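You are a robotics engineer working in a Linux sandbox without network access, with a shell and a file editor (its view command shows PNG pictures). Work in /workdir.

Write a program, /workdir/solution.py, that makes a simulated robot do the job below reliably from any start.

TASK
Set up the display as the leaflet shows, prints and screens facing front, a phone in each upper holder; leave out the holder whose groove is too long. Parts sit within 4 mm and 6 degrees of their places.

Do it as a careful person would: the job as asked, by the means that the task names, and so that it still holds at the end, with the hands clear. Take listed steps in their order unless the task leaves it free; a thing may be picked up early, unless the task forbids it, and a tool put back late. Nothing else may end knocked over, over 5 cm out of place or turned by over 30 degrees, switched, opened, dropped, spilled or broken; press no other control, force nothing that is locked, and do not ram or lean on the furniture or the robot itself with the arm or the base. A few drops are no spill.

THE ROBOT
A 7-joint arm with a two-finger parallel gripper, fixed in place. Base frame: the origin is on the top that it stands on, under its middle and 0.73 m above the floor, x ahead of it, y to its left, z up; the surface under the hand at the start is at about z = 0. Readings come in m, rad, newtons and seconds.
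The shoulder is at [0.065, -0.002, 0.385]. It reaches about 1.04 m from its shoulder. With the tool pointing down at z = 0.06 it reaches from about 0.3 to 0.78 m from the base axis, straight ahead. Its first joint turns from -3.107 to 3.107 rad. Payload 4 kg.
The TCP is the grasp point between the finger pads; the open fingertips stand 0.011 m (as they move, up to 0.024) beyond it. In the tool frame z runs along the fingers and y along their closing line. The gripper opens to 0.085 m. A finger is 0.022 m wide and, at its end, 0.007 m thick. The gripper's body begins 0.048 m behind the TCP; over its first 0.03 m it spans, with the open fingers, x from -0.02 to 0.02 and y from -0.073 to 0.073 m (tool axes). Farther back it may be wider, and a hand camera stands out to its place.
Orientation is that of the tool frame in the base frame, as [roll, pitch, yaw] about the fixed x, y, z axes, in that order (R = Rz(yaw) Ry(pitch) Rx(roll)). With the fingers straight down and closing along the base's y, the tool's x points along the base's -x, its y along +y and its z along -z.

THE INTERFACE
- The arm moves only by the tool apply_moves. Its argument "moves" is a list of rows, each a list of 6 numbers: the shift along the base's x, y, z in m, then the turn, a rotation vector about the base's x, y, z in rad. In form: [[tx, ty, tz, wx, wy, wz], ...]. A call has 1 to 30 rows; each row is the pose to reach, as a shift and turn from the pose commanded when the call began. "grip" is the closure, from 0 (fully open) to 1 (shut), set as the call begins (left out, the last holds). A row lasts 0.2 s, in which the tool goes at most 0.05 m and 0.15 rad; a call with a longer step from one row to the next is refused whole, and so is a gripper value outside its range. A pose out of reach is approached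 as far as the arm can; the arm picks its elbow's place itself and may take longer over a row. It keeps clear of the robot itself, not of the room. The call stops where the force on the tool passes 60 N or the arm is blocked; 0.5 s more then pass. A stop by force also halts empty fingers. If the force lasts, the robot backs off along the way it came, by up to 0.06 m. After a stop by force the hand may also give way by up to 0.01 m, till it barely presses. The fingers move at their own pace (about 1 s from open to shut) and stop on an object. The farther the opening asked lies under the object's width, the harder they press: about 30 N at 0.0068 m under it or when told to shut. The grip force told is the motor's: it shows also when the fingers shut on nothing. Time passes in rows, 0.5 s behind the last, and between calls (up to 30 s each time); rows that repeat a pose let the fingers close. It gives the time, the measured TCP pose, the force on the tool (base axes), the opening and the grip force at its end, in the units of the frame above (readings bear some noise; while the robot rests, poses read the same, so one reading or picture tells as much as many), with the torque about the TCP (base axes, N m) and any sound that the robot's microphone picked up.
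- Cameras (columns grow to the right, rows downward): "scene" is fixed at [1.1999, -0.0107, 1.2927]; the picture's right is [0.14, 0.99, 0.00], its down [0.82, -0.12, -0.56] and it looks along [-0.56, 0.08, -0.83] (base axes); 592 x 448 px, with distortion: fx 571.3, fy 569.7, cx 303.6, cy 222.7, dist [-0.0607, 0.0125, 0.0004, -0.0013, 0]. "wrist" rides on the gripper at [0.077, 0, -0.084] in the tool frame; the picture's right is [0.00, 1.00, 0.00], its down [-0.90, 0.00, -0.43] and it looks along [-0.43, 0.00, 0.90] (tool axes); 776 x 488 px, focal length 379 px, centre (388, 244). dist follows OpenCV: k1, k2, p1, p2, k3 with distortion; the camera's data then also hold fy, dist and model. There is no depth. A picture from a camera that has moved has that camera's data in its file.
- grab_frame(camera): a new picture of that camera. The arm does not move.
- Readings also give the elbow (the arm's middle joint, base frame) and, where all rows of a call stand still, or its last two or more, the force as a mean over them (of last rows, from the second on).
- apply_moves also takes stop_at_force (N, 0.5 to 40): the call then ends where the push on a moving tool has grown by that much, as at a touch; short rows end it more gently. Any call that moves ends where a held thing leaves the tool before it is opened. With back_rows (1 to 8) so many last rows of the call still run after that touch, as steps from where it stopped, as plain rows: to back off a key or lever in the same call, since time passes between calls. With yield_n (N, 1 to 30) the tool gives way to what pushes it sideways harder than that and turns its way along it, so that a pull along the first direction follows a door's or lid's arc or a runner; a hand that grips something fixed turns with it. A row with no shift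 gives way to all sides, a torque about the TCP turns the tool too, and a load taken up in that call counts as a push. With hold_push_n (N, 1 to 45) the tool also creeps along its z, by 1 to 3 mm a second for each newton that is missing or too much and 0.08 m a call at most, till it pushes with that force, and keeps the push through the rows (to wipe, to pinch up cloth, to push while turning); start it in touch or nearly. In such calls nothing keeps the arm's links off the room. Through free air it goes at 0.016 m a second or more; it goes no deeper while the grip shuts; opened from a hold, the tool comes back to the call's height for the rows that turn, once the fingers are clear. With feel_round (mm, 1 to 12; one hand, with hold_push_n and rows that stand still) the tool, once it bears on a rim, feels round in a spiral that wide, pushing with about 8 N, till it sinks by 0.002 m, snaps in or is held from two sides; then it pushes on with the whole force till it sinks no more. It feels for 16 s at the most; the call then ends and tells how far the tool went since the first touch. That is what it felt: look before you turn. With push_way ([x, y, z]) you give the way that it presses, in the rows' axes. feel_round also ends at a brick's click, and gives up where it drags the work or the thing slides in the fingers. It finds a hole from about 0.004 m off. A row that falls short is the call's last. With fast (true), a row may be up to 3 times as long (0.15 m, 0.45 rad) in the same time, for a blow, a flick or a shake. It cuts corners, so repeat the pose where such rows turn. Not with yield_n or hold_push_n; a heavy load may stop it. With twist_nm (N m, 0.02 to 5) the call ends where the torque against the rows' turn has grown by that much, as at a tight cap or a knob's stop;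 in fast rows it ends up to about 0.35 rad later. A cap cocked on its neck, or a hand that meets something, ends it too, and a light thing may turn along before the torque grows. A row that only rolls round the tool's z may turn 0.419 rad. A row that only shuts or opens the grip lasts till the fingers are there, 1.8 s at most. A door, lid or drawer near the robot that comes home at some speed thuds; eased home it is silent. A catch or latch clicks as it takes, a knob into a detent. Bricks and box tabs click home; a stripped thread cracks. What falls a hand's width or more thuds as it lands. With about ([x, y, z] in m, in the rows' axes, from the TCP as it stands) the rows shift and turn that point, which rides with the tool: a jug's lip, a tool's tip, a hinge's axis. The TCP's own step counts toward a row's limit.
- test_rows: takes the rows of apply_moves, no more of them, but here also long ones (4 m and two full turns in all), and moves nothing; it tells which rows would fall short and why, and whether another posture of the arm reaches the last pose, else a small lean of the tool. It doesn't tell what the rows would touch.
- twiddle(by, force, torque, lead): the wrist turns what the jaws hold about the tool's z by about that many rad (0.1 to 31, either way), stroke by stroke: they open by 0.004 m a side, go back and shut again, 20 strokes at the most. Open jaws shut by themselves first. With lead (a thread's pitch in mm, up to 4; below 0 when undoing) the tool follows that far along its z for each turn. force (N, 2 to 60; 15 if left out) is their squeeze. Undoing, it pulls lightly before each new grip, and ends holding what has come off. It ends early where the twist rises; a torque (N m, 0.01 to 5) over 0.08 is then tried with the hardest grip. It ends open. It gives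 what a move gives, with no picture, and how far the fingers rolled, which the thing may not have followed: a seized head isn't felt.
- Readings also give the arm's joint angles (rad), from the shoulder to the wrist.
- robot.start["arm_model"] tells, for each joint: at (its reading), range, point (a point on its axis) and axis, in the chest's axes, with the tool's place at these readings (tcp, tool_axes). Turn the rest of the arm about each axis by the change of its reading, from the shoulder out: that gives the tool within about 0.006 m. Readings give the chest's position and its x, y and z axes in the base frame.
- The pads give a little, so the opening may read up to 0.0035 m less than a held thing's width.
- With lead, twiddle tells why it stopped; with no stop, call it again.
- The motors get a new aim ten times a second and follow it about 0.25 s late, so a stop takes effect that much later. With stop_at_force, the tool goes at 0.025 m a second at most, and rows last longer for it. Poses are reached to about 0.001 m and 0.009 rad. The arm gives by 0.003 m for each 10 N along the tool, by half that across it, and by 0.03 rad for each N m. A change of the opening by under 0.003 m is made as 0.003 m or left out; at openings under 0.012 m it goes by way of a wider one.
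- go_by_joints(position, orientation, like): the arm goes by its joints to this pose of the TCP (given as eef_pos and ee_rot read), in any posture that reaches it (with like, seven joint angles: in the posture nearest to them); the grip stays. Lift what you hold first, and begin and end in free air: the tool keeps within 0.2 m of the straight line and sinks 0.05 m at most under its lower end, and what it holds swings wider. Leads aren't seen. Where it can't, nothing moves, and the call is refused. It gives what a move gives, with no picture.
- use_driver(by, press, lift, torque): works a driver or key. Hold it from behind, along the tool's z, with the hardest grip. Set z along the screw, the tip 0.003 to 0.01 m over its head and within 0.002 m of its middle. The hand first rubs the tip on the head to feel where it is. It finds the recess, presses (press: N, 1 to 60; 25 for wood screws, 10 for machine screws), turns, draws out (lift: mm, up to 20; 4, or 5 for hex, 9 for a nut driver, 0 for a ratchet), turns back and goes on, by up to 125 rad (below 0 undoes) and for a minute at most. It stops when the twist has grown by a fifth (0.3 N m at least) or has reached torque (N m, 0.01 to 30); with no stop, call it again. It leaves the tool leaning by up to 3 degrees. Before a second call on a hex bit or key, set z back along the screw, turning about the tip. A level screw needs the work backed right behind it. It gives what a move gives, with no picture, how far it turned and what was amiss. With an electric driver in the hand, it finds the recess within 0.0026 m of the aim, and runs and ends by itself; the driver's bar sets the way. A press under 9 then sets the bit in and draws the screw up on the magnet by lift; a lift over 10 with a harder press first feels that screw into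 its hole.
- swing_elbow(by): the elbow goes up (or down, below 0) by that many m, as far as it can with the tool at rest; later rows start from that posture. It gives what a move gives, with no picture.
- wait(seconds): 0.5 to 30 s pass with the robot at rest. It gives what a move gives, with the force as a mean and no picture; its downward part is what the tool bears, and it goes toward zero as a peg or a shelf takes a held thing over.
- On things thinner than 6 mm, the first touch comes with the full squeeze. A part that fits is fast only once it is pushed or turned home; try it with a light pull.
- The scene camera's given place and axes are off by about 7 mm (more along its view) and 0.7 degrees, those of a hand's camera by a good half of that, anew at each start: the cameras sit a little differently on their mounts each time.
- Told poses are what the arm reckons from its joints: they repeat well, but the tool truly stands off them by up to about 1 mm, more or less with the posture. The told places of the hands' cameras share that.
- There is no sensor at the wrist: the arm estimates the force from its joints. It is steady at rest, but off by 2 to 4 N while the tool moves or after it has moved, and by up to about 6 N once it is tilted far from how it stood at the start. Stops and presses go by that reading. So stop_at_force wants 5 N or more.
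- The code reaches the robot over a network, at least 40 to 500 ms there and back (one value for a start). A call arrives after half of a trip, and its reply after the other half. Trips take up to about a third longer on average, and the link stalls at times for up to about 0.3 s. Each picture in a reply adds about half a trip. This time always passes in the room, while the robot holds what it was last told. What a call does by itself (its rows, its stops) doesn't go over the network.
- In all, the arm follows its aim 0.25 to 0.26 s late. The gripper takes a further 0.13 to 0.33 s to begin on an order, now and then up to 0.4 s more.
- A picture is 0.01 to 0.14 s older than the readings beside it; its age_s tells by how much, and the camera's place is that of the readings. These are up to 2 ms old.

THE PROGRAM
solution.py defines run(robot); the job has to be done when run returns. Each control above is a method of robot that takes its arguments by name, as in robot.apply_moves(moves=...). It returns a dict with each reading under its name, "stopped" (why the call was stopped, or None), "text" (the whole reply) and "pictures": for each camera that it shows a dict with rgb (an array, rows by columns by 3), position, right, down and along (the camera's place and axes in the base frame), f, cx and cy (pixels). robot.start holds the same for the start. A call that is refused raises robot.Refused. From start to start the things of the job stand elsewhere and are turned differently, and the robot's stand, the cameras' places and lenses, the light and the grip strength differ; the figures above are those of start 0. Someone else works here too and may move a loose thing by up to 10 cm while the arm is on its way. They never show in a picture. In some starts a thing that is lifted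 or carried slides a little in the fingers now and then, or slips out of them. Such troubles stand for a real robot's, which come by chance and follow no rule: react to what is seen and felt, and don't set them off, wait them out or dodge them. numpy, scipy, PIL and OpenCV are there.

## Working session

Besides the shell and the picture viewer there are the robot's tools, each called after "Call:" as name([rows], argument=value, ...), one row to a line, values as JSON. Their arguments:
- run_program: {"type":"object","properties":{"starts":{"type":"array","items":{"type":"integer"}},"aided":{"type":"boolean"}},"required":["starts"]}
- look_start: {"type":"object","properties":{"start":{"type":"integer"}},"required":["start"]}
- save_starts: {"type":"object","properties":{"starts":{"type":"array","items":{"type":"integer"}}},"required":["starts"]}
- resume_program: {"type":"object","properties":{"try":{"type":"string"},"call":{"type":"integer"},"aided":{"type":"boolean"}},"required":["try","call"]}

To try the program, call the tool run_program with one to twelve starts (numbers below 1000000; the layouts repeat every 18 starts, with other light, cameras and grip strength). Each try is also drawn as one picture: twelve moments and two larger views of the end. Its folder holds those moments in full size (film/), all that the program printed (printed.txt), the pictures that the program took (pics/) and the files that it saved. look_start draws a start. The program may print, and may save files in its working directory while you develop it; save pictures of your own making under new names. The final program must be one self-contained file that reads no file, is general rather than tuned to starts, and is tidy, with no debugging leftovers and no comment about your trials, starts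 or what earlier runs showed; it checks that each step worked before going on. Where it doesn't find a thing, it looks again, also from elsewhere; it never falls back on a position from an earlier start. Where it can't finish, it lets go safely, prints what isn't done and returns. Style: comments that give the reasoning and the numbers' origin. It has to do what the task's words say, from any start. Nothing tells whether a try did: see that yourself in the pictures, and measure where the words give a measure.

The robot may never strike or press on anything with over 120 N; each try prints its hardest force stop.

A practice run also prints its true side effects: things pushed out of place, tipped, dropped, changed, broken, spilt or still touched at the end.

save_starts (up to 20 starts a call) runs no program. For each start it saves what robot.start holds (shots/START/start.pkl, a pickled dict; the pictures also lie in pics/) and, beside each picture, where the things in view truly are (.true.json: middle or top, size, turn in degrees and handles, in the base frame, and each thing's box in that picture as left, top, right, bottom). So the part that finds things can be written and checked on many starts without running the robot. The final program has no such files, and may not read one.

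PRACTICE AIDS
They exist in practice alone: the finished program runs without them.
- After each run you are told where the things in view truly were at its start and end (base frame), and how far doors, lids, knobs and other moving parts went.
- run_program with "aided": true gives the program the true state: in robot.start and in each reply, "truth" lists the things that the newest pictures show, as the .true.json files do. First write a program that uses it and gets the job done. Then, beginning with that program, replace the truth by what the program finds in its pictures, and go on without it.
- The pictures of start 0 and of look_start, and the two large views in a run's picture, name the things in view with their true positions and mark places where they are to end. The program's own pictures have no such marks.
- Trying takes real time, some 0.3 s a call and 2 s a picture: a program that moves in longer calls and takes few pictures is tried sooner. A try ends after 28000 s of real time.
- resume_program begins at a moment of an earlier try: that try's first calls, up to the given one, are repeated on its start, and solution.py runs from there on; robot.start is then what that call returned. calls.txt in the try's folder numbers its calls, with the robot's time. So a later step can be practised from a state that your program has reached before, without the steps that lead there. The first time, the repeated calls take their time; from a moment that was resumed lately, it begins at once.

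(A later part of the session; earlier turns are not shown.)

```bash
cd /workdir/dev; cat src/60_job.py
```

```text
# -------------------------------------------------------------------------------- the job

APPROACH = 50           # the open hand's straight way to and from a part, along the fingers
SQUEEZE = 8             # an opening this far under a part's width gives the full 30 N
TOUCH = 8               # N; the force reading alone wanders by 4 N in a move
HOVER = 10              # a part is measured this far above its slot
SLIDE = 40              # no part can slide farther down in the fingers and still be held
CLEAR = 50              # a part this far up is out of any rack, and higher than a holder
HIGH = 350              # this high, the hand is over the finished display (250) and the leaflet (280)
NEAR = (7, 8)           # mm and degrees: a part this near its place is in its slot or on its pad
ALLOWED = (4, 6)        # the task's limits
SAFE = (3.2, 4.5)       # those, less what the pictures may err by
GOOD = (2, 3.5)         # what is aimed at, to leave room for later nudges
COLOURS = ("yellow", "purple", "white", "red")

# At rest a phone leans on the back roll and has its foot against the front one, with no play.
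# So it goes in more upright, with 2 mm to spare on each side. It is let go only when it is
# nearly at rest, for a longer fall rocks the holder.
PHONE_ENTRY = pose((0, -6.8, 5.6), (-11, 0, 0))
PHONE_RELEASE = pose((0, -8, 6.2), (-17, 0, 0))
PHONE_REST = pose((0, -9.6, 6.1), (-20.7, 0, 0))


class Job:
    def __init__(self, robot):
        self.arm = Arm(robot)
        self.parts = [Part("robot", ROBOT, np.eye(4))]
        self.plinth = self.board = None
        self.steps = []
        self.load = self.held = self.grasp = None       # the part in the fingers, its pose in the tool

    def add(self, *arguments, **options):
        self.parts.append(Part(*arguments, **options))
        return self.parts[-1]

    def around(self, *parts):
        return Obstacles([other for other in self.parts if other not in (*parts, self.load)])

    # ---- moving

    def route(self, end, opening):
        """Poses up, round and down to `end`, as low as leaves room to everything."""
        arm, room, start = self.arm, self.around(), self.arm.aim
        bodies = [(hand_shape(opening), np.eye(4), 15)]
        if self.load:
            bodies.append((self.load.shape, self.held, 25))

        def free(poses):
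            return all(room.gap(shape, arm.in_reach(tool) @ at, margin + 1) > margin
                       for tool in poses for shape, at, margin in bodies)

        direct = arm.arc(start, end)
        if free([start] + direct):
            return direct
        lowest = max(start[2, 3], end[2, 3])
        for height, bulge in product(np.arange(lowest, max(lowest + 1, 560), 25), (0, 80, 160)):
            up, over = (raised(tool, height - tool[2, 3]) for tool in (start, end))
            across = [up] + arm.arc(up, over, bulge)
            if free(across):
                return arm.straight(start, up) + across + [over] + arm.straight(over, end)
        raise GiveUp("there is no free way for the hand")

    def follow(self, poses, **options):
        """Moves, and makes sure that the load is still in the fingers. Tells if it got there."""
        arrived = self.arm.follow(poses, **options)
        if self.load and not arrived:
            self.arm.follow([self.arm.aim] * 3, touching=True)      # empty fingers close further
        if self.load and self.arm.opening < self.grasp.width - 5:
            self.load.base, self.load.place = None, self.arm.at @ self.held
            self.load.lost, self.load = True, None
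            raise Trouble("it slipped out of the fingers")
        return arrived

    def go(self, end, step=25, **options):
        return self.follow(self.arm.straight(self.arm.aim, end, step), **options)

    def travel(self, end, opening=None):
        """Goes through free air. An upper arm that has twisted past a right angle would take the
        first joint to its end, so it is unwound first; likewise if the hand is held up."""
        arm = self.arm
        for again in (False, True):
            if again or abs(arm.joints[2]) > 100:
                arm.unwind(HIGH + PHONE_SIZE[2] if self.load else HIGH)
            poses = [arm.in_reach(tool) for tool in self.route(end, max(opening or 0, arm.opening))]
            if self.follow(poses + [end], opening=opening):
                return
        raise Trouble("the hand was held up on its way")

    def look(self):
        view = self.arm.look()
        if self.board:
            view.wood = solids_of(BOARD, self.board.where)[:1]
        if self.load:
            view.load = solids_of(self.load.shape, view.tool @ self.held)
        return view

    def look_at(self, target, distance, spin, pitch=10):
        """A picture of the target; at spin 0 the camera is on the side away from the robot."""
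        arm, room = self.arm, self.around()
        outward = np.degrees(np.arctan2(*(target - arm.shoulder)[1::-1]))
        # Near the robot the hand has to stand off and lean out; far from it, it has to lean in.
        ways = [(10 * k, max(pitch - 5 * k, -30)) for k in range(12)] + [(0, pitch + 5 * k) for k in range(1, 9)]
        tools = [arm.viewpoint(target, distance + more, outward + spin, lean) for more, lean in ways]
        easiest = max(tools, key=arm.ease)
        good = (tool for tool in tools if arm.ease(tool) > 15 and room.gap(hand_shape(FULL_OPENING), tool, 25) > 20)
        self.travel(next(good, arm.in_reach(at_least(easiest, HIGH))), FULL_OPENING)
        return self.look()

    def look_round(self, target, distance, turn=0, spread=80, pitch=10):
        return [self.look_at(target, distance, spin + turn, pitch) for spin in (spread, 0, -spread)]

    # ---- finding

    def locate(self, part, views, guess, near, far=None, span=(6, 6, 0, 0, 0, 3)):
        """The standing part's pose near the guess, the share of its edges that bear it out,
        and the number of their samples that are in sight."""
        twists, lying = lattice(span, (1.5, 1.5, 1.5, 1, 1, 1.5)), attitude(part.shape, guess)
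        offset, share, count = fit(views, [guess @ inv(lying)] * len(views), part, lying, self.around(part).solids,
                                   near, near if far is None else far, twists, 0.03 if far is None else 0.1)
        note('fit', part.name, offset, share, count, items=[(part, guess @ inv(lying) @ untwist(offset) @ lying)], views=views) #DBG
        return guess @ inv(lying) @ untwist(offset) @ lying, share * (count > 15), count

    def refresh(self, deck, views):
        """Measures the plinth or the shelf in the views that measure a part on it, so that the
        arm's and the camera's errors cancel. Tells whether it is still there, as far as is seen."""
        where, share, count = self.locate(deck, views, deck.where, (2, 2, 0.5, 0.1, 0.1, 0.5), span=(3, 3, 0, 0, 0, 0))
        if share > 0.5:
            deck.where = where
        return share > 0.5 or count < 80

    def spot_plinth(self, view):
        """The plinth's pose as this view shows it, or None."""
        part, twists = Part("plinth", PLINTH, np.eye(4)), lattice((12, 12, 12, 0, 0, 4), (3, 3, 4, 1, 1, 1))
        for guess in spot_deck(view, PLINTH_SIZE, LOWER_X, LOWER_PAD_Y):
            for start in search(view, guess, part, np.eye(4), [], twists, 3, 1):
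                offset, share, count = refine([view], [guess], part, np.eye(4), [], (10, 10, 10, 1, 1, 3), start,
                                              (7, 4, 2.5, 1.5))
                note('plinth', offset, share, count) #DBG
                # Turned by half a circle the pads still fit, but only two thirds of all edges.
                if share > 0.8 and count > 200:
                    return guess @ untwist(offset)
        return None

    def find_plinth(self):
        """Sweeps the table from above everything, then calibrates the camera on the plinth."""
        arm = self.arm
        arm.unwind(HIGH)
        for radius, azimuth in product((380, 560), (25, -15, 60, -55, 100)):
            where = self.spot_plinth(self.look_at(put(pose(turn=(0, 0, azimuth)), (radius, 0, 30)), 480, 0, 15))
            if where is not None:
                break
        else:
            raise Trouble("the plinth is not to be seen")
        self.plinth = self.add("plinth", PLINTH, pose((*where[:2, 3], BOARD_TOP), (0, 0, heading_of(where))))
        self.board = self.add("ware board", BOARD, self.plinth.where @ pose((0, -PLINTH_Y, 0)))
        self.add("table and leaflet", ROOM, pose((0, PLINTH_Y, 0)), self.board)
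        views, poses = [], []
        for x, spin in ((0, -110), (-150, 0), (150, 0), (0, 110), (60, 55), (-60, -55), (0, 0)):
            view = self.look_at(put(self.plinth.where, (x, -25, PLINTH_SIZE[2])), 300, spin)
            if (where := self.spot_plinth(view)) is not None:
                views.append(view), poses.append(where)
            if len(views) == 4:
                break
        else:
            raise Trouble("the camera can't be calibrated on the plinth")
        arm.mount, self.plinth.where = calibrate(views, self.plinth, poses)
        self.board.where = self.plinth.where @ pose((0, -PLINTH_Y, 0))
        # The bare ware board before the plinth is the colour chart: against grey it has
        # 12 % more red than green and 17 % less blue.
        strip = solids_of(Shape().block((0, -160, -1), (280, 50, 1), 100), self.plinth.where)
        wood = np.median(np.concatenate([view.rgb[view.cover(strip) & ~view.cover(view.fingers, 5)]
                                         for view in views]), axis=0)
        arm.balance = wood[1] / wood * (1.12, 1, 0.83)
        note('mount', twist(inv(TOLD_MOUNT) @ arm.mount), twist(self.plinth.where), arm.balance) #DBG

    def fit_holder(self, colour, views, guess, others):
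        """The holder, short or long and any way round, that covers the colour best near the guess."""
        results = []
        for shape in (HOLDER, LONG_HOLDER):
            part = Part(f"{colour} holder", shape, guess, colour=colour)
            turned = [guess @ pose(turn=(0, 0, angle)) for angle in range(0, 360, 15)]
            best, second = search_outline(views, colour, shape, turned, others)[:2]
            for where in (best, second, best @ pose(turn=(0, 0, 180))):
                offset, share, _ = refine(views, [where] * len(views), part, np.eye(4), others, (10, 10, 0.3, 0.1, 0.1, 10))
                total, pixels = covered(views, colour, shape, where @ untwist(offset), others)
                results.append((total, total / max(pixels, 1), share, shape, where @ untwist(offset)))
        total, fill, share, shape, where = max(results, key=lambda result: result[0])
        note('holder', colour, shape is HOLDER, fill, share, twist(inv(self.plinth.where) @ where), [int(r[0]) for r in results]) #DBG
        return (total, shape, where) if fill > 0.4 and share > 0.6 else None

    def find_holders(self, views, middle, levels=(BOARD_TOP,)):
        """Notes each holder that lies loose round the point, at one of these heights."""
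        loose = [part for part in self.parts if part.glaze and (part.base is None or part.lost)]
        others = self.around(*loose).solids
        for colour in COLOURS:
            known = {part.shape: part for part in self.parts if part.glaze == colour}
            if known and not any(part in loose for part in known.values()):
                continue
            found = [self.fit_holder(colour, views, guess, others)
                     for level in levels for guess in spot_colour(views, colour, middle, level)]
            taken = []
            for _, shape, where in sorted(filter(None, found), key=lambda entry: -entry[0]):
                if any(shape is other or apart(where, place)[0] < 45 for other, place in taken):
                    continue
                taken.append((shape, where))
                if shape not in known:
                    self.add(f"{colour} holder", shape, where, colour=colour)
                elif known[shape] in loose:
                    known[shape].stands_at(where)

    def find_shelf(self, shelf, middle, spin=0):
        view = self.look_at(middle, 400, spin)
        fits = [self.locate(shelf, [view], guess, (10, 10, 10, 10, 10, 5), span=(9, 9, 0, 0, 0, 4.5))
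                for guess in spot_deck(view, SHELF_SIZE, UPPER_X, UPPER_PAD_Y)]
        where, share, _ = max(fits, key=lambda entry: entry[1])
        if share > 0.7:                 # wrong poses get less than 0.5
            shelf.stands_at(where)
        return view

    def fit_flips(self, part, views, guess):
        """Fits a plate in each of the ways round that have the same outline. Gives the share
        of its edges that agree, their samples' number and its pose."""
        middle, others, fits = pose(part.shape.corners[0].mean(0)), self.around(part).solids, []
        for turn in ((0, 0, 0), (180, 0, 0), (0, 180, 0), (0, 0, 180)):
            where = guess @ middle @ pose(turn=turn) @ inv(middle)
            if part.shape is RISER and tilt_of(where) > 135:        # it can't stand on its peg
                continue
            lying, model = attitude(part.shape, where), part
            if part.shape is RISER and turns_left(RISER, where):
                model = Part(part.name, fallen_riser_shape(lying[2, :3]), where)
            offset, share, count = refine(views, [where @ inv(lying)] * len(views), model, lying, others,
                                          (4, 4, 4, 5, 5, 5), reaches=(6, 4, 2.5, 1.5))
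            fits.append((share * (count > 0.6 * len(part.shape.edges)), count, where @ inv(lying) @ untwist(offset) @ lying))
        return fits

    def find_plate(self, part, views, middle):
        """Seeks a plate that has fallen or been put down round the point, on any of its faces."""
        centre = part.shape.corners[0].mean(0)
        twins = [put(other.where, centre) for other in self.parts if other.shape is part.shape and other is not part]
        fits = [entry for guess in spot_plate(views, part, middle, self.around(part).solids)
                for entry in self.fit_flips(part, views, guess)
                if all(norm(put(entry[2], centre) - twin) > 15 for twin in twins)]
        share, _, where = max(fits, key=lambda entry: entry[0], default=(0, 0, None))
        note('plate', part.name, share, np.sort([f[0] for f in fits])[-6:]) #DBG
        if share > 0.75:                # wrong places get up to 0.7
            # A print or a peg adds edges that agree. If neither shows, the smallest turn is the likeliest.
            part.stands_at(max(self.fit_flips(part, views, where), key=lambda entry: (entry[0] - 0.5) * entry[1]
                               * (1 - apart(part.where, entry[2])[1] / 1800))[2])
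            note('fallen', part.name, twist(inv(self.board.where) @ part.where), part.where[2, :3]) #DBG

    def find_small(self, part, middle, turn):
        """Looks round the point from three sides for a holder or a plate: where it was last,
< truncated lines 253-478 >
...  down = -view.tool[2, :3]
        upright = pose(turn=(0, np.degrees(np.arctan2(down[0], down[2])), 0))
        # Seen edge-on, a riser doesn't show a swing; gripped at its middle, it has none.
        swing = 0 if part.shape is RISER else 8
        twists = lattice((swing / 4, 0, SLIDE / 2, 0, swing, 0), (1,) * 6) + (0, 0, SLIDE / 2 - 1, 0, 0, 0)
        offset, share, count = fit([view], [view.tool @ upright], part, inv(upright) @ self.held, self.around().solids,
                                   (0.5, 0.5, 0.4, 0.25, 0.6 if part.shape is PHONE else 0.25, 0.3),
                                   (0.5 + swing / 6, 0.5, 20, 0.25, 0.3 + swing / 4, 0.3), twists, 0.25 if part.glaze else 0.15)
        self.held = upright @ untwist(offset) @ inv(upright) @ self.held
        if part.glaze:      # from this near, an outline puts a holder 0.8 mm too far from the camera
            self.held = pose((0.8, 0, 0)) @ self.held
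        view.load = solids_of(part.shape, view.tool @ self.held)
        note('held', part.name, offset, share, count, items=[(part, view.tool @ self.held)], views=[view]) #DBG
        return share > 0.4

    def check_load(self, view):
        """Measures the load, and makes sure that it is still held by the same faces."""
        if not self.measure_load(view) or self.arm.opening < self.grasp.width - 3:
            raise Trouble("it has turned or slid too far in the fingers")

    def sight(self, step):
        """Measures the load and its slot in the same two pictures."""
        # A riser hides its own slot from the camera, so that is seen from beside it first.
        aside = -30 * np.sign(step.place[0, 3]) if step.part.shape is RISER else 0
        hover = raised(step.goal, step.depth + HOVER)
        beside = raised(step.goal @ pose((aside, 0, 0)), step.depth + SLIDE) @ inv(self.held)
        if apart(self.arm.aim, beside)[0] > 70:
            self.travel(beside)
        else:
            self.go(raised(self.arm.aim, beside[2, 3] - self.arm.aim[2, 3]), 8)
            self.go(beside, 8)
        views = [self.look()]
        self.check_load(views[0])
        self.go(hover @ inv(self.held), 4, stop_at_force=2 * TOUCH)
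        views.append(self.look())
        self.check_load(views[1])
        if not self.refresh(step.deck, views):
            step.deck.lost = True
            raise Trouble(f"the {step.deck.name} is not where it was")

    def peck(self, step):
        """Lowers the load where it is likeliest to go in, given the misses so far. Tells if it did.

        The camera looks along y, so that is the less sure direction.
        """
        arm, goal, axes = self.arm, step.goal, step.base.where[:3, :3]
        shifts = lattice((3, 3, 0), (0.2, 0.2, 1))
        side, square = int(np.sqrt(len(shifts))), ((shifts * (1.3, 0.8, 0)) ** 2).sum(1)
        chance = np.exp(-square / 0.6) + 0.1 * np.exp(-square / 3)
        for miss in step.misses:
            chance *= 1 - 0.9 * np.exp(-(((shifts - miss)[:, :2] / 0.6) ** 4).sum(1))
        shift = shifts[cv2.GaussianBlur(chance.reshape(side, side), (0, 0), 2.2).argmax()]
        aim = pose(axes @ shift) @ goal
        if step.part.shape is RISER and step.base is self.plinth:
            self.hook_in(raised(aim, step.depth))
        else:
            self.follow([raised(aim, step.depth + 3) @ inv(self.held)] * 2, touching=True)
        # Tiles and holders seat by their own weight, and a press would jolt what stands on the display.
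        press = 0.5 if step.part.shape in (TILE, HOLDER) else 5
        for _ in range(2):              # the force reading may end a move with no touch
            self.go(raised(aim, -press) @ inv(self.held), 1.5, touching=True, stop_at_force=TOUCH)
            miss = axes.T @ ((arm.at @ self.held)[:3, 3] - goal[:3, 3])
            note('down', shift, miss, twist(inv(goal) @ arm.at @ self.held)[3:], arm.force) #DBG
            if miss[2] < 3:
                return True
        step.misses.append(miss)
        return False

    def hook_in(self, mouth):
        """Starts a riser into its slot by its front edge, which has room anywhere along it.

        The edge is rubbed from side to side till it drops in, and is drawn against the slot's
        front wall. When the riser is then set upright, its back edge clears the other wall.
        """
        edge = pose((0, -RISER_SIZE[1] / 2, 0))
        way = ((0, 2, 3, 3), (0, 2, -1.5, 3), (1.5, 2, -1.5, 3), (-1.5, 2, -1.5, 3), (0, 2, -3, 3),     # x, y, z, lean
               (0, -1.2, -3, 3), (0, -1.2, -3, 0), (0, 0, -5, 0))
        poses = [mouth @ edge @ pose(place, (lean, 0, 0)) @ inv(self.held @ edge) for *place, lean in way]
        self.follow([tool for tool in poses for _ in range(3)], touching=True, stop_at_force=2 * TOUCH)

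    def set_down(self, where):
        """Stands the load on something flat, or in its rack."""
        part, step = self.load, Step(self.load, self.board, inv(self.board.where) @ where, SLIDE)
        self.go(raised(self.arm.aim, 20), 8)
        self.travel(raised(where, CLEAR) @ inv(self.held))
        if self.measure_load(self.look()):
            any(self.peck(step) for _ in range(10))
        else:
            self.go(raised(where, -5) @ inv(self.held), 2, touching=True, stop_at_force=TOUCH)
        self.release(None)
        part.stands_at(where)

    def restage(self, part, spots, onward, among=None, limit=np.inf):
        """Moves the part to the spot that costs least to get to and, as `onward` tells, to go on
        from. Tells whether there was one within the limit."""
        best = None
        for where in spots:
            cost = self.choose_grasp(part, part.where, where, limit, among)[1]
            if cost < limit and (cost := max(cost, onward(where))) < limit:
                best, limit = where, cost
        note('restage', part.name, len(spots), limit, None if best is None else twist(inv(self.board.where) @ best)) #DBG
        if best is not None:
            self.take(part, best, among)
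            self.lift()
            self.set_down(best)
        return best is not None

    def turn_up(self, step):
        """Turns a fallen plate by a right angle towards upright; the hand leans by half of that
        at either end. If it has no room for that, the plate is first shifted as it lies."""
        part, shape, quarter = step.part, step.part.shape, pose(turn=(-90, 0, 0))
        ways = [pose(turn=(0, 0, turn)) @ attitude(shape, part.where) for turn in range(0, 360, 90)]
        ways = [lying for lying in ways if turns_left(shape, quarter @ lying) < turns_left(shape, lying)
                and np.ptp(put(lying, shape.corners[0])[:, 0]) < FULL_OPENING]
        for shifted, lying in product((False, True), ways):
            leaning = fallen_grasps(shape, lying, (35, 45, 55))

            def onward(where):
                if shifted:
                    return self.choose_grasp(part, where, where, among=leaning)[1]
                return 0 if turns_left(shape, where) else self.choose_grasp(part, where, step.goal)[1]

            spots = self.free_spots(part, lying if shifted else resting(shape, quarter @ lying))[:300:3]
            if self.restage(part, spots, onward, fallen_grasps(shape, lying, (0, 20)) if shifted else leaning):
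                # A print that lay underneath now shows which way round it is.
                middle = put(part.where, shape.corners[0].mean(0))
                return self.find_plate(part.mark_lost(), self.look_round(middle, 340, pitch=-10), middle)
        raise GiveUp(f"the {part.name} can't be stood up")

    def put_in(self, step):
        part = step.part
        if part.glaze and (cost := self.choose_grasp(part, part.where, step.goal)[1]) > 10:
            # It may be turned awkwardly, and is then put down elsewhere for a clearly better grasp.
            self.restage(part, self.free_spots(part)[:40:3],
                         lambda where: self.choose_grasp(part, where, step.goal, cost)[1], limit=cost - 3)
        tip = np.eye(4)                 # what the part does between going in and being let go
        if part.shape is PHONE:
            # Along the groove, the holder's pad tells its middle about as well as a picture does.
            x = (inv(step.deck.where) @ step.base.where)[0, 3]
            step.entry = pose(((np.sign(x) * UPPER_X - x) / 2, 0, 0)) @ PHONE_ENTRY
            tip = inv(PHONE_ENTRY) @ PHONE_RELEASE
        self.take(part, step.goal @ tip)
        if part.shape is RISER:
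            # A miss swings it in the fingers. Stood on the plinth, it is level again.
            part.home = self.plinth.where @ pose((step.place[0, 3] / 2, RISER_Y - 15, PLINTH_SIZE[2]))
        self.lift()
        for _ in range(1 if part.shape is RISER else 8):
            self.sight(step)
            if self.peck(step):
                if part.shape is PHONE:
                    felt = (self.arm.at @ self.held - step.goal)[2, 3]
                    self.go(raised(step.goal @ tip, felt) @ inv(self.held), 2, touching=True)
                return self.release(step.base)
        raise Trouble("it missed its place")

    def settle(self, step):
        """Sets a part right that is in its place but leans or has shifted, without taking it out.
        A holder with a phone in it is drawn along by the phone."""
        part = next((other for other in self.parts if other.shape is PHONE and other.base is step.part), step.part)
        self.refresh(step.deck, [self.take(part, part.where)])
        shift = step.goal @ inv(step.part.where)
        self.go(raised(shift @ part.where, 0.5) @ inv(self.held), 1.5, touching=True, stop_at_force=2 * TOUCH)
        step.part.base, step.part.place = step.base, step.place
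        self.release(part.base)

    def straighten(self, step):
        """Stands the sign up when it leans in its slot. Let go from a grip it may tip again, so
        the fingers only close in on its faces, till it falls back on its foot."""
        pinch, _ = self.choose_grasp(step.part, step.goal, step.goal, among=SIGN_PINCHES)
        if pinch is None:
            return self.settle(step)
        self.travel(backed_off(step.goal @ pinch.tool, APPROACH), pinch.width)
        if self.go(step.goal @ pinch.tool, 4, stop_at_force=TOUCH):
            self.arm.grip(SIGN_SIZE[1] + 3)
            self.arm.grip(pinch.width)
        self.withdraw()

    # ---- checking

    def measure(self, step, views):
        """Notes where a part that has been put in now is: flat in its place, unless it shows otherwise."""
        part = step.part
        lean = 0 if part.glaze or part.shape in (RISER, SHELF) else 6
        rise = 0 if part.glaze else 3       # a holder can only be up if it is off sideways, too
        where, share, _ = self.locate(part, views, step.base.where @ step.place,
                                      (1.5, 1.5, 0.1, 0.05 + lean / 6, 0.05, 1),
                                      (3, 3, 0.2 + rise, 1 + lean, 1, 2), (6, 6, rise, lean, 0, 3))
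        part.lost = share < 0.5
        if not part.lost:
            part.base = step.base
            part.where = where
        note('rests', part.name, twist(inv(step.place) @ part.place), np.array(step.error())) #DBG

    def attempt(self, step):
        """Puts the part in or sets it right, and looks at the outcome."""
        part = step.part
        if step.within(*NEAR) and part.shape is SIGN and tilt_of(part.where) > 2:
            self.straighten(step)
        elif step.within(*NEAR) and part.shape is not PHONE:
            self.settle(step)
        else:
            if part.shape in (RISER, SHELF):
                self.make_room(self.steps[2])
            self.put_in(step)
        views = [self.look()]
        self.refresh(step.deck, views)
        self.measure(step, views)

    def do(self, step):
        """Carries out a step until a picture shows that it has worked. The job goes on if the
        part is at least near its place, for the last look may find it right after all."""
        part, near_misses, dead_end = step.part, 0, False
        for _ in range(12):
            try:
                self.put_back()
                for each in (step.deck, part):
                    if each.lost:
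                        self.refind(each)
                near_misses += step.within(*NEAR)
                if step.within(*(SAFE if part.shape is PHONE else GOOD)) or near_misses > 2:
                    return                      # a phone finds its own rest, which can't be bettered
                if turns_left(part.shape, part.where):
                    self.turn_up(step)
                else:
                    self.attempt(step)
            except Trouble as trouble:
                print(f"{part.name}: {trouble}")
                note('TROUBLE', part.name, trouble) #DBG
            except GiveUp:
                note('TROUBLE giveup', part.name) #DBG
                if step.within(*NEAR) and not self.load:
                    return
                if dead_end:
                    raise
                dead_end = part.lost = True     # things may have been moved: look again
        if self.load or not step.within(*NEAR):
            raise GiveUp(f"the {part.name} does not get to its place")

    def put_back(self):
        if self.load:
            self.set_down(self.load.home)

    def inspect(self, steps):
        """Looks at the display from three sides and sets right what has shifted, until all is well."""
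        for _ in range(4):
            middle = put(self.plinth.where, (0, 0, 100))
            views = self.look_round(middle, 340, spread=60, pitch=-10)
            self.refresh(self.plinth, views)
            for step in steps:
                if step.part.shape is not RISER:        # the shelf hides them, and sits on their pegs
                    self.measure(step, views)
            wrong = [step for step in steps if not step.within(*SAFE)]
            if not wrong:
                return
            for step in wrong:
                self.do(step)

    def finish(self):
        """Lets go of the load, if there is one, and takes the hand well above everything."""
        try:
            self.put_back()
        except (Trouble, GiveUp):
            if self.load:                       # onto whatever is under it
                self.arm.go(raised(self.arm.aim, -self.arm.aim[2, 3]), 3, touching=True, stop_at_force=TOUCH)
                self.release(None)
        self.arm.rise(HIGH)


def run(robot):
    job = Job(robot)
    try:
        job.find_plinth()
        done = []
        for stage in job.survey():
            for step in stage:
                job.do(step)
            done += stage
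            job.inspect(done)
    except (Trouble, GiveUp, robot.Refused) as trouble:
        print(f"Stopped: {trouble}")
    job.finish()
    left = [step.part.name for step in job.steps if not step.within(*ALLOWED)]
    print("The display is set up." if job.steps and not left else f"Not in place: {', '.join(left) or 'all parts'}.")
```

```bash
cd /workdir/dev; sed -n 250,480p src/60_job.py
```

```text
    def find_small(self, part, middle, turn):
        """Looks round the point from three sides for a holder or a plate: where it was last,
        where it came from, and then anywhere."""
        views = self.look_round(middle, 340, turn, pitch=10 if part.glaze else -10)     # aslant, to see a print
        # A plate that has dropped back into its rack may lean as far as the rails let it.
        span = (9, 9, 0, 0, 0, 6) if part.glaze else (6, 6, 0, 0, 18, 3) if part.shape is RISER else (6, 6, 0, 18, 0, 3)
        for guess in (part.where, part.source):
            where, share, _ = self.locate(part, views, guess, (3, 3, 0.2, 0.3, 0.3, 2), np.maximum(span, (8, 8, 2, 1, 1, 5)), span)
            if share > (0.6 if part.glaze else 0.7):
                part.where, part.lost = where, False
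                break
        if part.lost and not part.glaze:
            self.find_plate(part, views, middle)
        levels = [BOARD_TOP] + [deck.where[2, 3] + size[2] for deck in self.parts
                                for shape, size in ((PLINTH, PLINTH_SIZE), (SHELF, SHELF_SIZE)) if deck.shape is shape]
        # This also notes a holder that has been moved into the fingers' way.
        self.find_holders(views, middle, levels if part.lost and part.glaze else levels[:1])

    def refind(self, part):
        """Looks for a part that isn't where it was, first there and then farther around."""
        middle, others = put(part.where, part.shape.skin.mean(0)), self.around(part).solids
        for shift, turn in (((0, 0), 0), ((0, 0), 40), ((120, 0), 0), ((-120, 0), 0), ((0, -120), 0), ((0, 120), 0)):
            point = middle + self.board.where[:3, :2] @ shift
            point[2] = min(point[2], np.median(skyline(others, point, 60, 3)) + 50)     # it doesn't hang in the air
            if part.shape is SHELF:
                self.find_shelf(part, point, turn)
            elif part.shape is not PLINTH:
                self.find_small(part, point, turn)
            elif (where := self.spot_plinth(self.look_at(point, 400, turn))) is not None:
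                part.stands_at(pose((*where[:2, 3], BOARD_TOP), (0, 0, heading_of(where))))
            if not part.lost:
                return
        raise GiveUp(f"the {part.name} is not to be found")

    def survey(self):
        """Finds all the parts, and gives the leaflet's steps in three stages. Each is to be checked
        before the next, for a holder is harder to set right once its tile or its phone is in."""
        plinth, board = self.plinth, self.board
        risers = [self.add("riser", RISER, pose((x, y, 0)), board) for x, y in RISER_RACKS]
        sign = self.add("sign", SIGN, pose((*SIGN_RACK, 0)), board)
        tiles = [self.add("name tile", TILE, pose((x, y, 0)), board) for x, y in TILE_RACKS]
        phones = [self.add("phone", PHONE, pose((x, y, 0)), board) for x, y in PHONE_RACKS]

        for x, y in ((300, -50), (300, -110), (380, 20), (-330, -50), (0, -100)):
            middle = put(board.where, (x, y, 20))
            self.find_holders(self.look_round(middle, 360), middle)
            holders = {part.colour: part for part in self.parts if part.shape is HOLDER}
            if len(holders) == len(COLOURS):
                break
        else:
            raise Trouble("not all the holders are to be found")

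        shelf = Part("shelf", SHELF, board.where @ pose((-330, -20, 0)))
        shelf.lost = True
        view = self.find_shelf(shelf, put(shelf.where, (0, 0, 20)))
        if shelf.lost:
            self.refind(shelf)
        self.parts.append(shelf)

        covers = [view.cover(solids_of(TILE, tile.where)) for tile in tiles]
        colours = max(permutations(COLOURS), key=lambda order: sum(view.glaze(colour)[cover].mean()
                                                                   for colour, cover in zip(order, covers)))
        for tile, colour in zip(tiles, colours):
            tile.name, tile.colour = f"{colour} name tile", colour
        tiles = dict(zip(colours, tiles))
        note('tiles', colours) #DBG

        low, high = PLINTH_SIZE[2], SHELF_SIZE[2]
        foot = low - RISER_DEPTH
        steps = [Step(riser, plinth, pose((side * RISER_X, RISER_Y, foot)), RISER_DEPTH)
                 for riser, side in zip(risers[::-1], (1, -1))]
        steps += [Step(shelf, plinth, pose((0, RISER_Y, foot + RISER_SIZE[2])), PEG[1]),
                  Step(sign, shelf, pose((0, 0, high + SIGN_BLOCK[2] - SIGN_DEPTH)), SIGN_DEPTH)]
        places = [("yellow", shelf, -UPPER_X, UPPER_PAD_Y, UPPER_TILE_Y, high),
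                  ("purple", shelf, UPPER_X, UPPER_PAD_Y, UPPER_TILE_Y, high),
                  ("white", plinth, -LOWER_X, LOWER_PAD_Y, LOWER_TILE_Y, low),
                  ("red", plinth, LOWER_X, LOWER_PAD_Y, LOWER_TILE_Y, low)]
        steps += [Step(holders[colour], base, pose((x, y, top - PAD_DEPTH)), PAD_DEPTH)
                  for colour, base, x, y, _, top in places]
        stages = [steps, [Step(tiles[colour], base, pose((x, y, top - TILE_DEPTH)), TILE_DEPTH)
                          for colour, base, x, _, y, top in places],
                  [Step(phone, holders[colour], PHONE_REST, 24, PHONE_ENTRY, shelf)
                   for phone, colour in zip(phones, ("yellow", "purple"))]]
        self.steps = sum(stages, [])
        return stages

    # ---- planning

    def strain(self, tool):
        """The cost of working at this pose, from the arm's reach and the wrist's twist."""
        ease = min(self.arm.ease(each) for each in (tool, raised(tool, 40), raised(tool, 80), backed_off(tool, APPROACH)))
        spin = abs(self.arm.polar(tool)[5])
        return max(20 - ease, 0) ** 2 / 60 + max(spin - 110, 0) / 20 if ease > 0 and spin < 172 else np.inf

    @staticmethod
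    def tightness(room, tool, opening):
        """The cost of the hand's straight way to this pose and up from it, from the gaps left."""
        hand, gap = hand_shape(opening), 8
        for each in (*(backed_off(tool, by) for by in (5, 20, APPROACH)), raised(tool, 20), raised(tool, 50)):
            if (gap := room.gap(hand, each, gap)) < 1.5:
                return np.inf
        # At the very end the tips may well be near what the part stands on.
        return (8 - gap) / 2 if room.gap(hand, tool, 2) >= 1.5 else np.inf

    def choose_grasp(self, part, start, end, limit=np.inf, among=None):
        """The cheapest grasp that takes the part from start to end, and its cost."""
        room, best = self.around(part), (None, limit)
        rough = [(grasp.cost + self.strain(start @ grasp.tool) + self.strain(end @ grasp.tool), grasp)
                 for grasp in among or GRASPS[part.shape]]
        for cost, grasp in sorted(rough, key=lambda entry: entry[0]):
            for where, spare in ((end, 5), (start, 9)):
                if cost < best[1]:
                    cost += self.tightness(room, where @ grasp.tool, min(grasp.width + spare, FULL_OPENING))
            if cost < best[1]:
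                best = grasp, cost
        return best

    def free_spots(self, part, lying=np.eye(4)):
        """Poses with room round them for a part in this attitude, the nearest first. They are on
        the ware board, and for a riser also on the plinth, which is still bare."""
        solids, spots = self.around(part).solids, []
        inner = 175 - np.abs(put(lying, part.shape.skin)[:, :2]).max()
        floors = [self.board.where @ pose((x, y, 0)) for x, y in product(range(-390, 391, 30), np.arange(-inner, inner + 1, 27))]
        if part.shape is RISER:
            floors += [self.plinth.where @ pose((x, y, PLINTH_SIZE[2])) for x, y in product(range(-60, 61, 30), (40, 70))]
        for floor in floors:
            higher = [solid for solid in solids if solid.corners[:, 2].max() > floor[2, 3] + 1]
            turned = (floor @ pose(turn=(0, 0, turn)) @ lying for turn in range(0, 360, 90))
            spots += [where for where in turned if clearance(put(where, part.shape.skin), higher, 12) > 10]
        return sorted(spots, key=lambda where: norm(where[:2, 3] - part.where[:2, 3]))

    # ---- handling

    def make_room(self, step):
        """Slides the plinth forward if the shelf would come to lie on the robot's mounting plate.

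        The open fingertips stand in the two pads and draw it by their front rims.
        """
        robot, plinth = Obstacles(self.parts[:1]), self.plinth
        for _ in range(3):
            way = next((way for way in range(45) if robot.gap(SHELF, plinth.where @ pose((0, -way, 0)) @ step.place) > 4), None)
            if way is None:
                raise GiveUp("the plinth stands too near the robot")
            if way == 0:
                return
            rim = LOWER_PAD_Y - PAD[1] / 2 + 11         # a finger is 22 wide
            tips = pose((0, rim + 8, PLINTH_SIZE[2] - PAD_DEPTH)) @ pointing_down(-90)
            tool = backed_off(plinth.where @ tips, fingertip(FULL_OPENING))
            self.travel(raised(tool, APPROACH), FULL_OPENING)
            self.go(raised(tool, 10))
            self.go(raised(tool, -5), 1.5, touching=True, stop_at_force=TOUCH)
            forward = -plinth.where[:3, 1]
            self.go(pose(forward * (8 + way + 3)) @ raised(self.arm.aim, -0.5), 2, touching=True, stop_at_force=25)
            self.go(pose(-forward * 3) @ raised(self.arm.aim, 4), 4)
            self.withdraw()
            self.refind(plinth.mark_lost())
            note('slid', way, twist(inv(self.board.where) @ plinth.where)) #DBG
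        raise GiveUp("the plinth would not slide")

    def take(self, part, goal, among=None):
        """Grips the part in a way that also suits the goal."""
        arm = self.arm
        for _ in range(4):
            grasp, cost = self.choose_grasp(part, part.where, goal, among=among)
            if grasp is None:
                raise GiveUp(f"no grasp takes the {part.name} to its place")
            note('grasp', part.name, cost, twist(grasp.tool)[:3], heading_of(grasp.tool), 180 - tilt_of(grasp.tool)) #DBG
            self.travel(backed_off(part.where @ grasp.tool, APPROACH), min(grasp.width + 9, FULL_OPENING))
            # In its rack or slot, a plate may lean by its play.
            lean = 5 if part.shape in (SIGN, PHONE) else 0
            view = self.look()
            where, share, _ = self.locate(part, [view], part.where, (3, 3, 0.2, 0.3, 0.3, 2),
                                          (4, 4, 0.2, 0.3 + lean, 0.3, 3), (6, 6, 0, lean, 0, 3))
            if share < 0.55:
                part.lost = True
                raise Trouble("it is not where it was")
            distance, angle = apart(part.where, where)
            part.where = where
            if distance < 4 and angle < 4:
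                break
        tool = part.where @ grasp.tool
        arm.go(backed_off(tool, APPROACH - 10))
        if not arm.go(tool, 4, stop_at_force=TOUCH):
            self.withdraw()
            part.lost = True
            raise Trouble("the fingers met something on their way down")
        arm.grip(grasp.width - SQUEEZE)
        note('gripped', arm.opening, arm.force, twist(inv(tool) @ arm.at)) #DBG
        if not -4 < arm.opening - grasp.width < 2:
            arm.grip(min(grasp.width + 9, FULL_OPENING))
            self.withdraw()
            part.lost = True
            raise Trouble("the fingers did not close on it")
        self.load, self.held, self.grasp, part.source = part, inv(grasp.tool), grasp, part.where
        return view

    def lift(self):
        """Draws the load straight out of its rack or slot. One that slides far on the way is
        poorly held, so it is put back to be gripped anew."""
        part, start = self.load, self.arm.aim @ self.held
        out = pose((start @ inv(attitude(part.shape, start)))[:3, 2] * CLEAR) @ start
        self.go(out @ inv(self.held), 8)
        seen = self.measure_load(self.look())
        if seen and apart(out, self.arm.at @ self.held)[0] < 12:
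            return
        self.go(raised(start, -5) @ inv(self.held), 2, touching=True, stop_at_force=TOUCH)
        if seen and apart(start, self.arm.at @ self.held)[0] > 4:       # on the rack's rim it would topple
            self.go(out @ inv(self.held), 8)
            return
        self.release(part.base)
        part.where = start
        raise Trouble("it slid in the fingers")

    def withdraw(self):
        self.arm.go(backed_off(self.arm.aim, APPROACH), 8)

    def release(self, base):
        part, self.load = self.load, None
        part.base = base
        part.where = self.arm.at @ self.held
        self.arm.grip(min(self.grasp.width + 5, FULL_OPENING))
        self.withdraw()

    def measure_load(self, view):
        """Fits the held part to the picture; if it has slid between the pads, then downward.
        Tells whether it was found."""
        part, view.load = self.load, []
        down = -view.tool[2, :3]
        upright = pose(turn=(0, np.degrees(np.arctan2(down[0], down[2])), 0))
        # Seen edge-on, a riser doesn't show a swing; gripped at its middle, it has none.
```

```bash
cd /workdir/dev; cat src/10_head.py src/50_parts.py; cat verdict.py; cat drops.py
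```

```text
"""Sets up the phone-holder display in the order of its leaflet.

    risers -> shelf -> sign -> upper holders -> lower holders -> name tiles -> phones

Every part is found by fitting its drawing (edges or outline) to pictures of the hand's
camera. The slots leave half a millimetre a side, no more than the arm scatters, so a part
is measured in the fingers together with its slot, and is then felt into place.

Lengths are in mm and angles in degrees, except in the calls to the robot. A pose is a
4 x 4 matrix. Each part's frame lies in the middle of its underside, with x to the right,
y to the back and z up as the part stands in the finished display.
"""
from collections import namedtuple
from contextlib import suppress
from itertools import permutations, product

import cv2
import numpy as np
from numpy.linalg import inv, norm
from scipy.spatial.transform import Rotation


class Trouble(Exception):
    """A step has not worked, but may be tried again; the message says how it failed."""


class GiveUp(Exception):
    """A step can't be done."""


# ---------------------------------------------------------------------------------- poses

def pose(at=(0, 0, 0), turn=(0, 0, 0)):
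    """The pose with this place and this rotation vector."""
    matrix = np.eye(4)
    matrix[:3, :3] = Rotation.from_rotvec(np.radians(turn)).as_matrix()
    matrix[:3, 3] = at
    return matrix


def twist(matrix):
    """Place and rotation vector of a pose, as six numbers."""
    return np.r_[matrix[:3, 3], np.degrees(Rotation.from_matrix(matrix[:3, :3]).as_rotvec())]


def untwist(six):
    return pose(six[:3], six[3:])


def put(matrix, points):
    return np.asarray(points, float) @ matrix[:3, :3].T + matrix[:3, 3]


def raised(matrix, by):
    return pose((0, 0, by)) @ matrix


def at_least(matrix, height):
    return raised(matrix, max(height - matrix[2, 3], 0))


def heading_of(matrix):
    return np.degrees(np.arctan2(matrix[1, 0], matrix[0, 0]))


def tilt_of(matrix):
    return np.degrees(np.arccos(np.clip(matrix[2, 2], -1, 1)))


def apart(one, other):
    """Distance and angle between two poses."""
    six = twist(inv(one) @ other)
    return norm(six[:3]), norm(six[3:])


def sine(angle):
    return np.sin(np.radians(angle))


def wrapped(angle):
    return (angle + 180) % 360 - 180


def pointing_down(heading, front=0, right=0):
    """A hand whose camera is on the side `heading`, its wrist leaning to -y and to +x."""
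    return (pose(turn=(front, 0, 0)) @ pose(turn=(0, right, 0))
            @ pose(turn=(0, 0, heading)) @ pose(turn=(180, 0, 0)))


# ------------------------------------------------------------------------ parts and grasps

Grasp = namedtuple("Grasp", "tool width cost")          # `tool` is in the part's frame


class Step:
    """A part that goes `depth` down into its base. It is lowered to `entry` and comes to rest
    at `place`, both in the base's frame."""

    def __init__(self, part, base, place, depth, entry=None, deck=None):
        self.part, self.base, self.place, self.depth = part, base, place, depth
        self.entry = place if entry is None else entry
        self.deck = deck or base        # the plinth or the shelf under it
        self.misses = []                # where the part has come down on the rim

    @property
    def goal(self):
        return self.base.where @ self.entry

    def error(self):
        """How far the part's middle and its axes are off, as last seen. A holder with one end
        up on its pad's rim is judged by where it would carry a phone's middle."""
        if self.part.lost:
            return np.inf, np.inf
        middle = pose((0, 0, (PHONE if self.part.glaze else self.part.shape).skin[:, 2].max() / 2))
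        off = twist(inv(self.base.where @ self.place @ middle) @ self.part.where @ middle)
        if self.part.shape is PHONE:    # it rests against both rolls, so its y is mostly the picture's error
            off[1] /= 2
        return norm(off[:3]), norm(off[3:])

    def within(self, distance, angle):
        return all(np.less(self.error(), (distance, angle)))


def grasp_at(point, beyond, width, heading, front=0, right=0, cost=0):
    """Pads on the point and fingertips `beyond` it. An upright hand is the best."""
    tool = pose(point) @ pointing_down(heading, front, right) @ pose((0, 0, beyond - fingertip(width)))
    return Grasp(tool, width, cost + (front ** 2 + right ** 2) / 300)


def plate_grasps(size, hold, beyond):
    """Across x, `hold` below the top. Closing that way, the hand may lean away from the robot."""
    return [grasp_at((0, 0, size[2] - hold), beyond, size[0], heading, front, 0, heading > 0)
            for heading in (-90, 90) for front in range(-24, 49, 6)]


def holder_grasps():
    """By the flat ends, at the middle or at either roll, or else over both rolls."""
    ends = [grasp_at((0, y, z), beyond, HOLDER_WIDTH, heading, front, 0, cost + (heading > 0) / 2)
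            for y, z, beyond, cost in ((10, 18, 11, 0), (20, 20, 12, 0.3), (-26, 15, 6, 3), (-29, 15, 2, 5))
            for heading in (-90, 90) for front in range(-24, 49, 6)]
    # The line through both rolls' axes rises by 9 degrees. Leaning by half of that, the pads
    # reach well round both rolls while the front tip's lowest corner stays 2 mm over the deck.
    # A pad that leans sideways bears right / 6 mm aside; that should be at the holder's middle,
    # or the holder's weight twists it out.
    rolls = [grasp_at((x - right / 6, 0, PAD_DEPTH + 2 + 46 * sine(4) + 11 * sine(abs(right))), 0,
                      HOLDER_LENGTH, heading, 4, right, 2 + (x / 8) ** 2)
             for x in (0, -6, 6, -12, 12) for heading in (0, 180) for right in range(-55, 56, 5)]
    return ends + rolls


def shelf_grasps():
    """By the sign's block, with the tips' corners 3 mm above the shelf."""
    return [grasp_at((x, 0, SHELF_SIZE[2] + 3 + 11 * sine(abs(right))), 0, SIGN_BLOCK[1],
                     heading, 0, right, abs(x) / 10)
            for x in (0, -25, 25) for heading in (0, 180) for right in range(-40, 41, 5)]


def fallen_grasps(shape, lying, leans):
    """Across x of a plate that has the attitude `lying`, with the wrist leaning to -y.

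    The fingertips' corners reach to 2 mm from the floor, also when -y has been turned up.
    They are a third of the plate away from its middle, where a riser has its peg.
    """
    width, depth, height = np.ptp(put(lying, shape.corners[0]), axis=0)
    grasps = []
    for heading, lean in product((-90, 90), leans):
        along, up = 11 * sine(90 - lean), 11 * sine(lean)
        tips = (0, min(along - min(depth / 3, 30), depth / 2 - 2 - along), max(0.75 * height - up, 2 + up))
        tool, _, cost = grasp_at(tips, 0, width, heading, lean, cost=(2 * lean > 45) * (90 - lean) ** 2 / 300)
        grasps.append(Grasp(inv(lying) @ tool, width, cost))
    return grasps


def turns_left(shape, where):
    """How many right angles a plate has to be turned to stand upright. A riser that lies flat
    needs two, for the fingers don't span its length."""
    up = where[2, :3]
    return 0 if up[2] > 0.7 else 2 if up[2] < -0.7 or (shape is RISER and abs(up[0]) > 0.7) else 1


GRASPS = {RISER: plate_grasps(RISER_SIZE, 14, 14), SIGN: plate_grasps(SIGN_SIZE, 14, 14),
          TILE: plate_grasps(TILE_SIZE, 7, 7), PHONE: plate_grasps(PHONE_SIZE, 16, 16),
          HOLDER: holder_grasps(), SHELF: shelf_grasps()}
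# Astride the sign's top, which is up to 10 mm off when it leans.
SIGN_PINCHES = [grasp_at((0, 0, SIGN_SIZE[2] - 10), 4, 36, heading, 0, right)
                for heading in (0, 180) for right in range(-40, 41, 10)]


class Part:
    """A thing and where it is; if it rests on another part, it keeps its place on that."""

    def __init__(self, name, shape, where, base=None, colour=None):
        self.name, self.shape, self.colour = name, shape, colour
        self.base, self.place, self.lost = base, where, False
        self.glaze = colour if shape in (HOLDER, LONG_HOLDER) else None
        self.home = self.where          # where it can be put down, if it has to be
        self.source = self.where        # where it was last picked up

    @property
    def where(self):
        return self.base.where @ self.place if self.base else self.place

    @where.setter
    def where(self, where):
        self.place = inv(self.base.where) @ where if self.base else where

    def stands_at(self, where):
        """Notes that it has been found, or put down, outside the display."""
        self.base, self.place, self.home, self.lost = None, where, where, False

    def mark_lost(self):
        self.lost = True
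        return self


class Obstacles:
    """Parts as they stand now, to measure gaps to."""

    def __init__(self, parts):
        self.solids = [solid for part in parts for solid in solids_of(part.shape, part.where)]
        self.points = np.concatenate([put(part.where, part.shape.skin) for part in parts])

    def gap(self, shape, where, enough=20):
        """How near the shape comes to any of them; corners count on both sides."""
        points = put(where, shape.skin)
        least = clearance(points, self.solids, enough)
        near = ((self.points > points.min(0) - least) & (self.points < points.max(0) + least)).all(1)
        return clearance(self.points[near], solids_of(shape, where), least) if near.any() else least


def backed_off(tool, by):
    return tool @ pose((0, 0, -by))


"""verdict.py runs...: the last truth seen of each thing, relative to the plinth; and the run's notable notes"""
from lib import *
import re,os
WANT=[('display riser',135,63.5,61.5),('display riser',-135,63.5,61.5),('display shelf',0,63.5,112),('green sign',0,63.5,165),
 ('yellow phone holder',-85,75.5,125),('purple phone holder',85,75.5,125),('white phone holder',-60,-50,47.5),('red phone holder',60,-50,47.5),
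 ('yellow name tile',-85,17.5,114),('purple name tile',85,17.5,114),('white name tile',-60,-108,37),('red name tile',60,-108,37),('dummy phone',-85,90,179),('dummy phone',85,90,179)]
for run in sys.argv[1:]:
    log=load(run); seen=[t for n,k,r in log for t in r.get('truth') or []]
    pl=[t for t in seen if t['name']=='display plinth'][-1]; K=inv(pose((*np.array(pl['centre'][:2])*1e3,0),(0,0,pl['yaw'])))
    out=[]
    for name,x,y,z in WANT:
        c=[(t,put(K,np.array(t['centre'])*1e3)-(x,y,z)) for t in seen if t['name']==name]
        c=[e for e in c if name not in('display riser','dummy phone') or norm(e[1])<60]
        if not c: out.append(f'{name} MISSING'); continue
        t,d=c[-1]; yaw=(t['yaw']-pl['yaw']+45)%90-45; tilt=t['tilt']-(20 if 'dummy' in name else 0)
        if norm(d)>2.4 or abs(yaw)>2 or abs(tilt)>2: out.append(f'{name} {d.round(1)} yaw {yaw:.0f} tilt {t["tilt"]}')
    print('==',run,len(log),'; '.join(out) or 'all within 2.4 mm / 2 deg')
    for l in open(f'/workdir/runs/{run}/notes.txt'):
        if re.search('TROUBLE|STOP|SOUND|REFUSED|LOW EL',l): print('   ',l.strip()[:150])
from lib import *
import re,ast
NAME={'riser':'display riser','sign':'green sign','phone':'dummy phone'}
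def drops(run):
    log=load(run); L=open(f'/workdir/runs/{run}/notes.txt').read().split('\n')
    st=[l for l in L if ' STATE ' in l][0].replace('np.float64','').replace('np.float32','')
    mount,bal,board,plinth=[np.array(eval(x)) for x in re.findall(r'\[.*?\]',st)]
    V=views_of(log,untwist(mount),bal); out=[]
    for l in L:
        m=re.match(r'(\d+) DROP (.*?) \[(.*?)\] \[(.*?)\]',l)
        if not m: continue
        i=int(m[1]); vs=[v for v in V if v.index>i][:3]; w=untwist(np.array(m[3].split(),float))
        tn=NAME.get(m[2],m[2]); c=[t for v in vs for t in v.truth if t['name']==tn]
        prev=[t for n,k,r in log[:i-6] for t in r.get('truth') or [] if t['name']==tn]
        if tn in('display riser','dummy phone'):
            c2=[t for t in c if not any(norm(np.subtract(t['centre'],p['centre']))<.0015 for p in prev)]; c=c2 or c
        t=min(c,key=lambda t:norm(np.array(t['centre'][:2])*1e3-w[:2,3])) if c else None
        out.append(dict(run=run,i=i,name=m[2],views=vs,at=w,truth=t,board=untwist(board),plinth=untwist(plinth),mount=untwist(mount)))
    return out
if __name__=='__main__':
    ims=[]
    for run in sys.argv[1:]:
        for d in drops(run):
            t=d['truth']; B=inv(d['board'])
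            print(run,d['i'],d['name'],twist(B@d['at']).round(),'->',t and (put(B,np.array(t['centre'])*1e3).round(),round(wrapped(t['yaw']-heading_of(d['board']))),t['tilt']))
            if t:
                p=np.array(t['centre'])*1e3; v=min(d['views'],key=lambda v:norm(v.project(p)-(388,200)))
                im=crop(v.raw[:,:,::-1].copy(),v.project(p),240,200); cv2.putText(im,f"{run[2:]} {d['i']}",(2,12),0,.45,(0,255,255),1); ims.append(im)
    sheet(ims,6)
```

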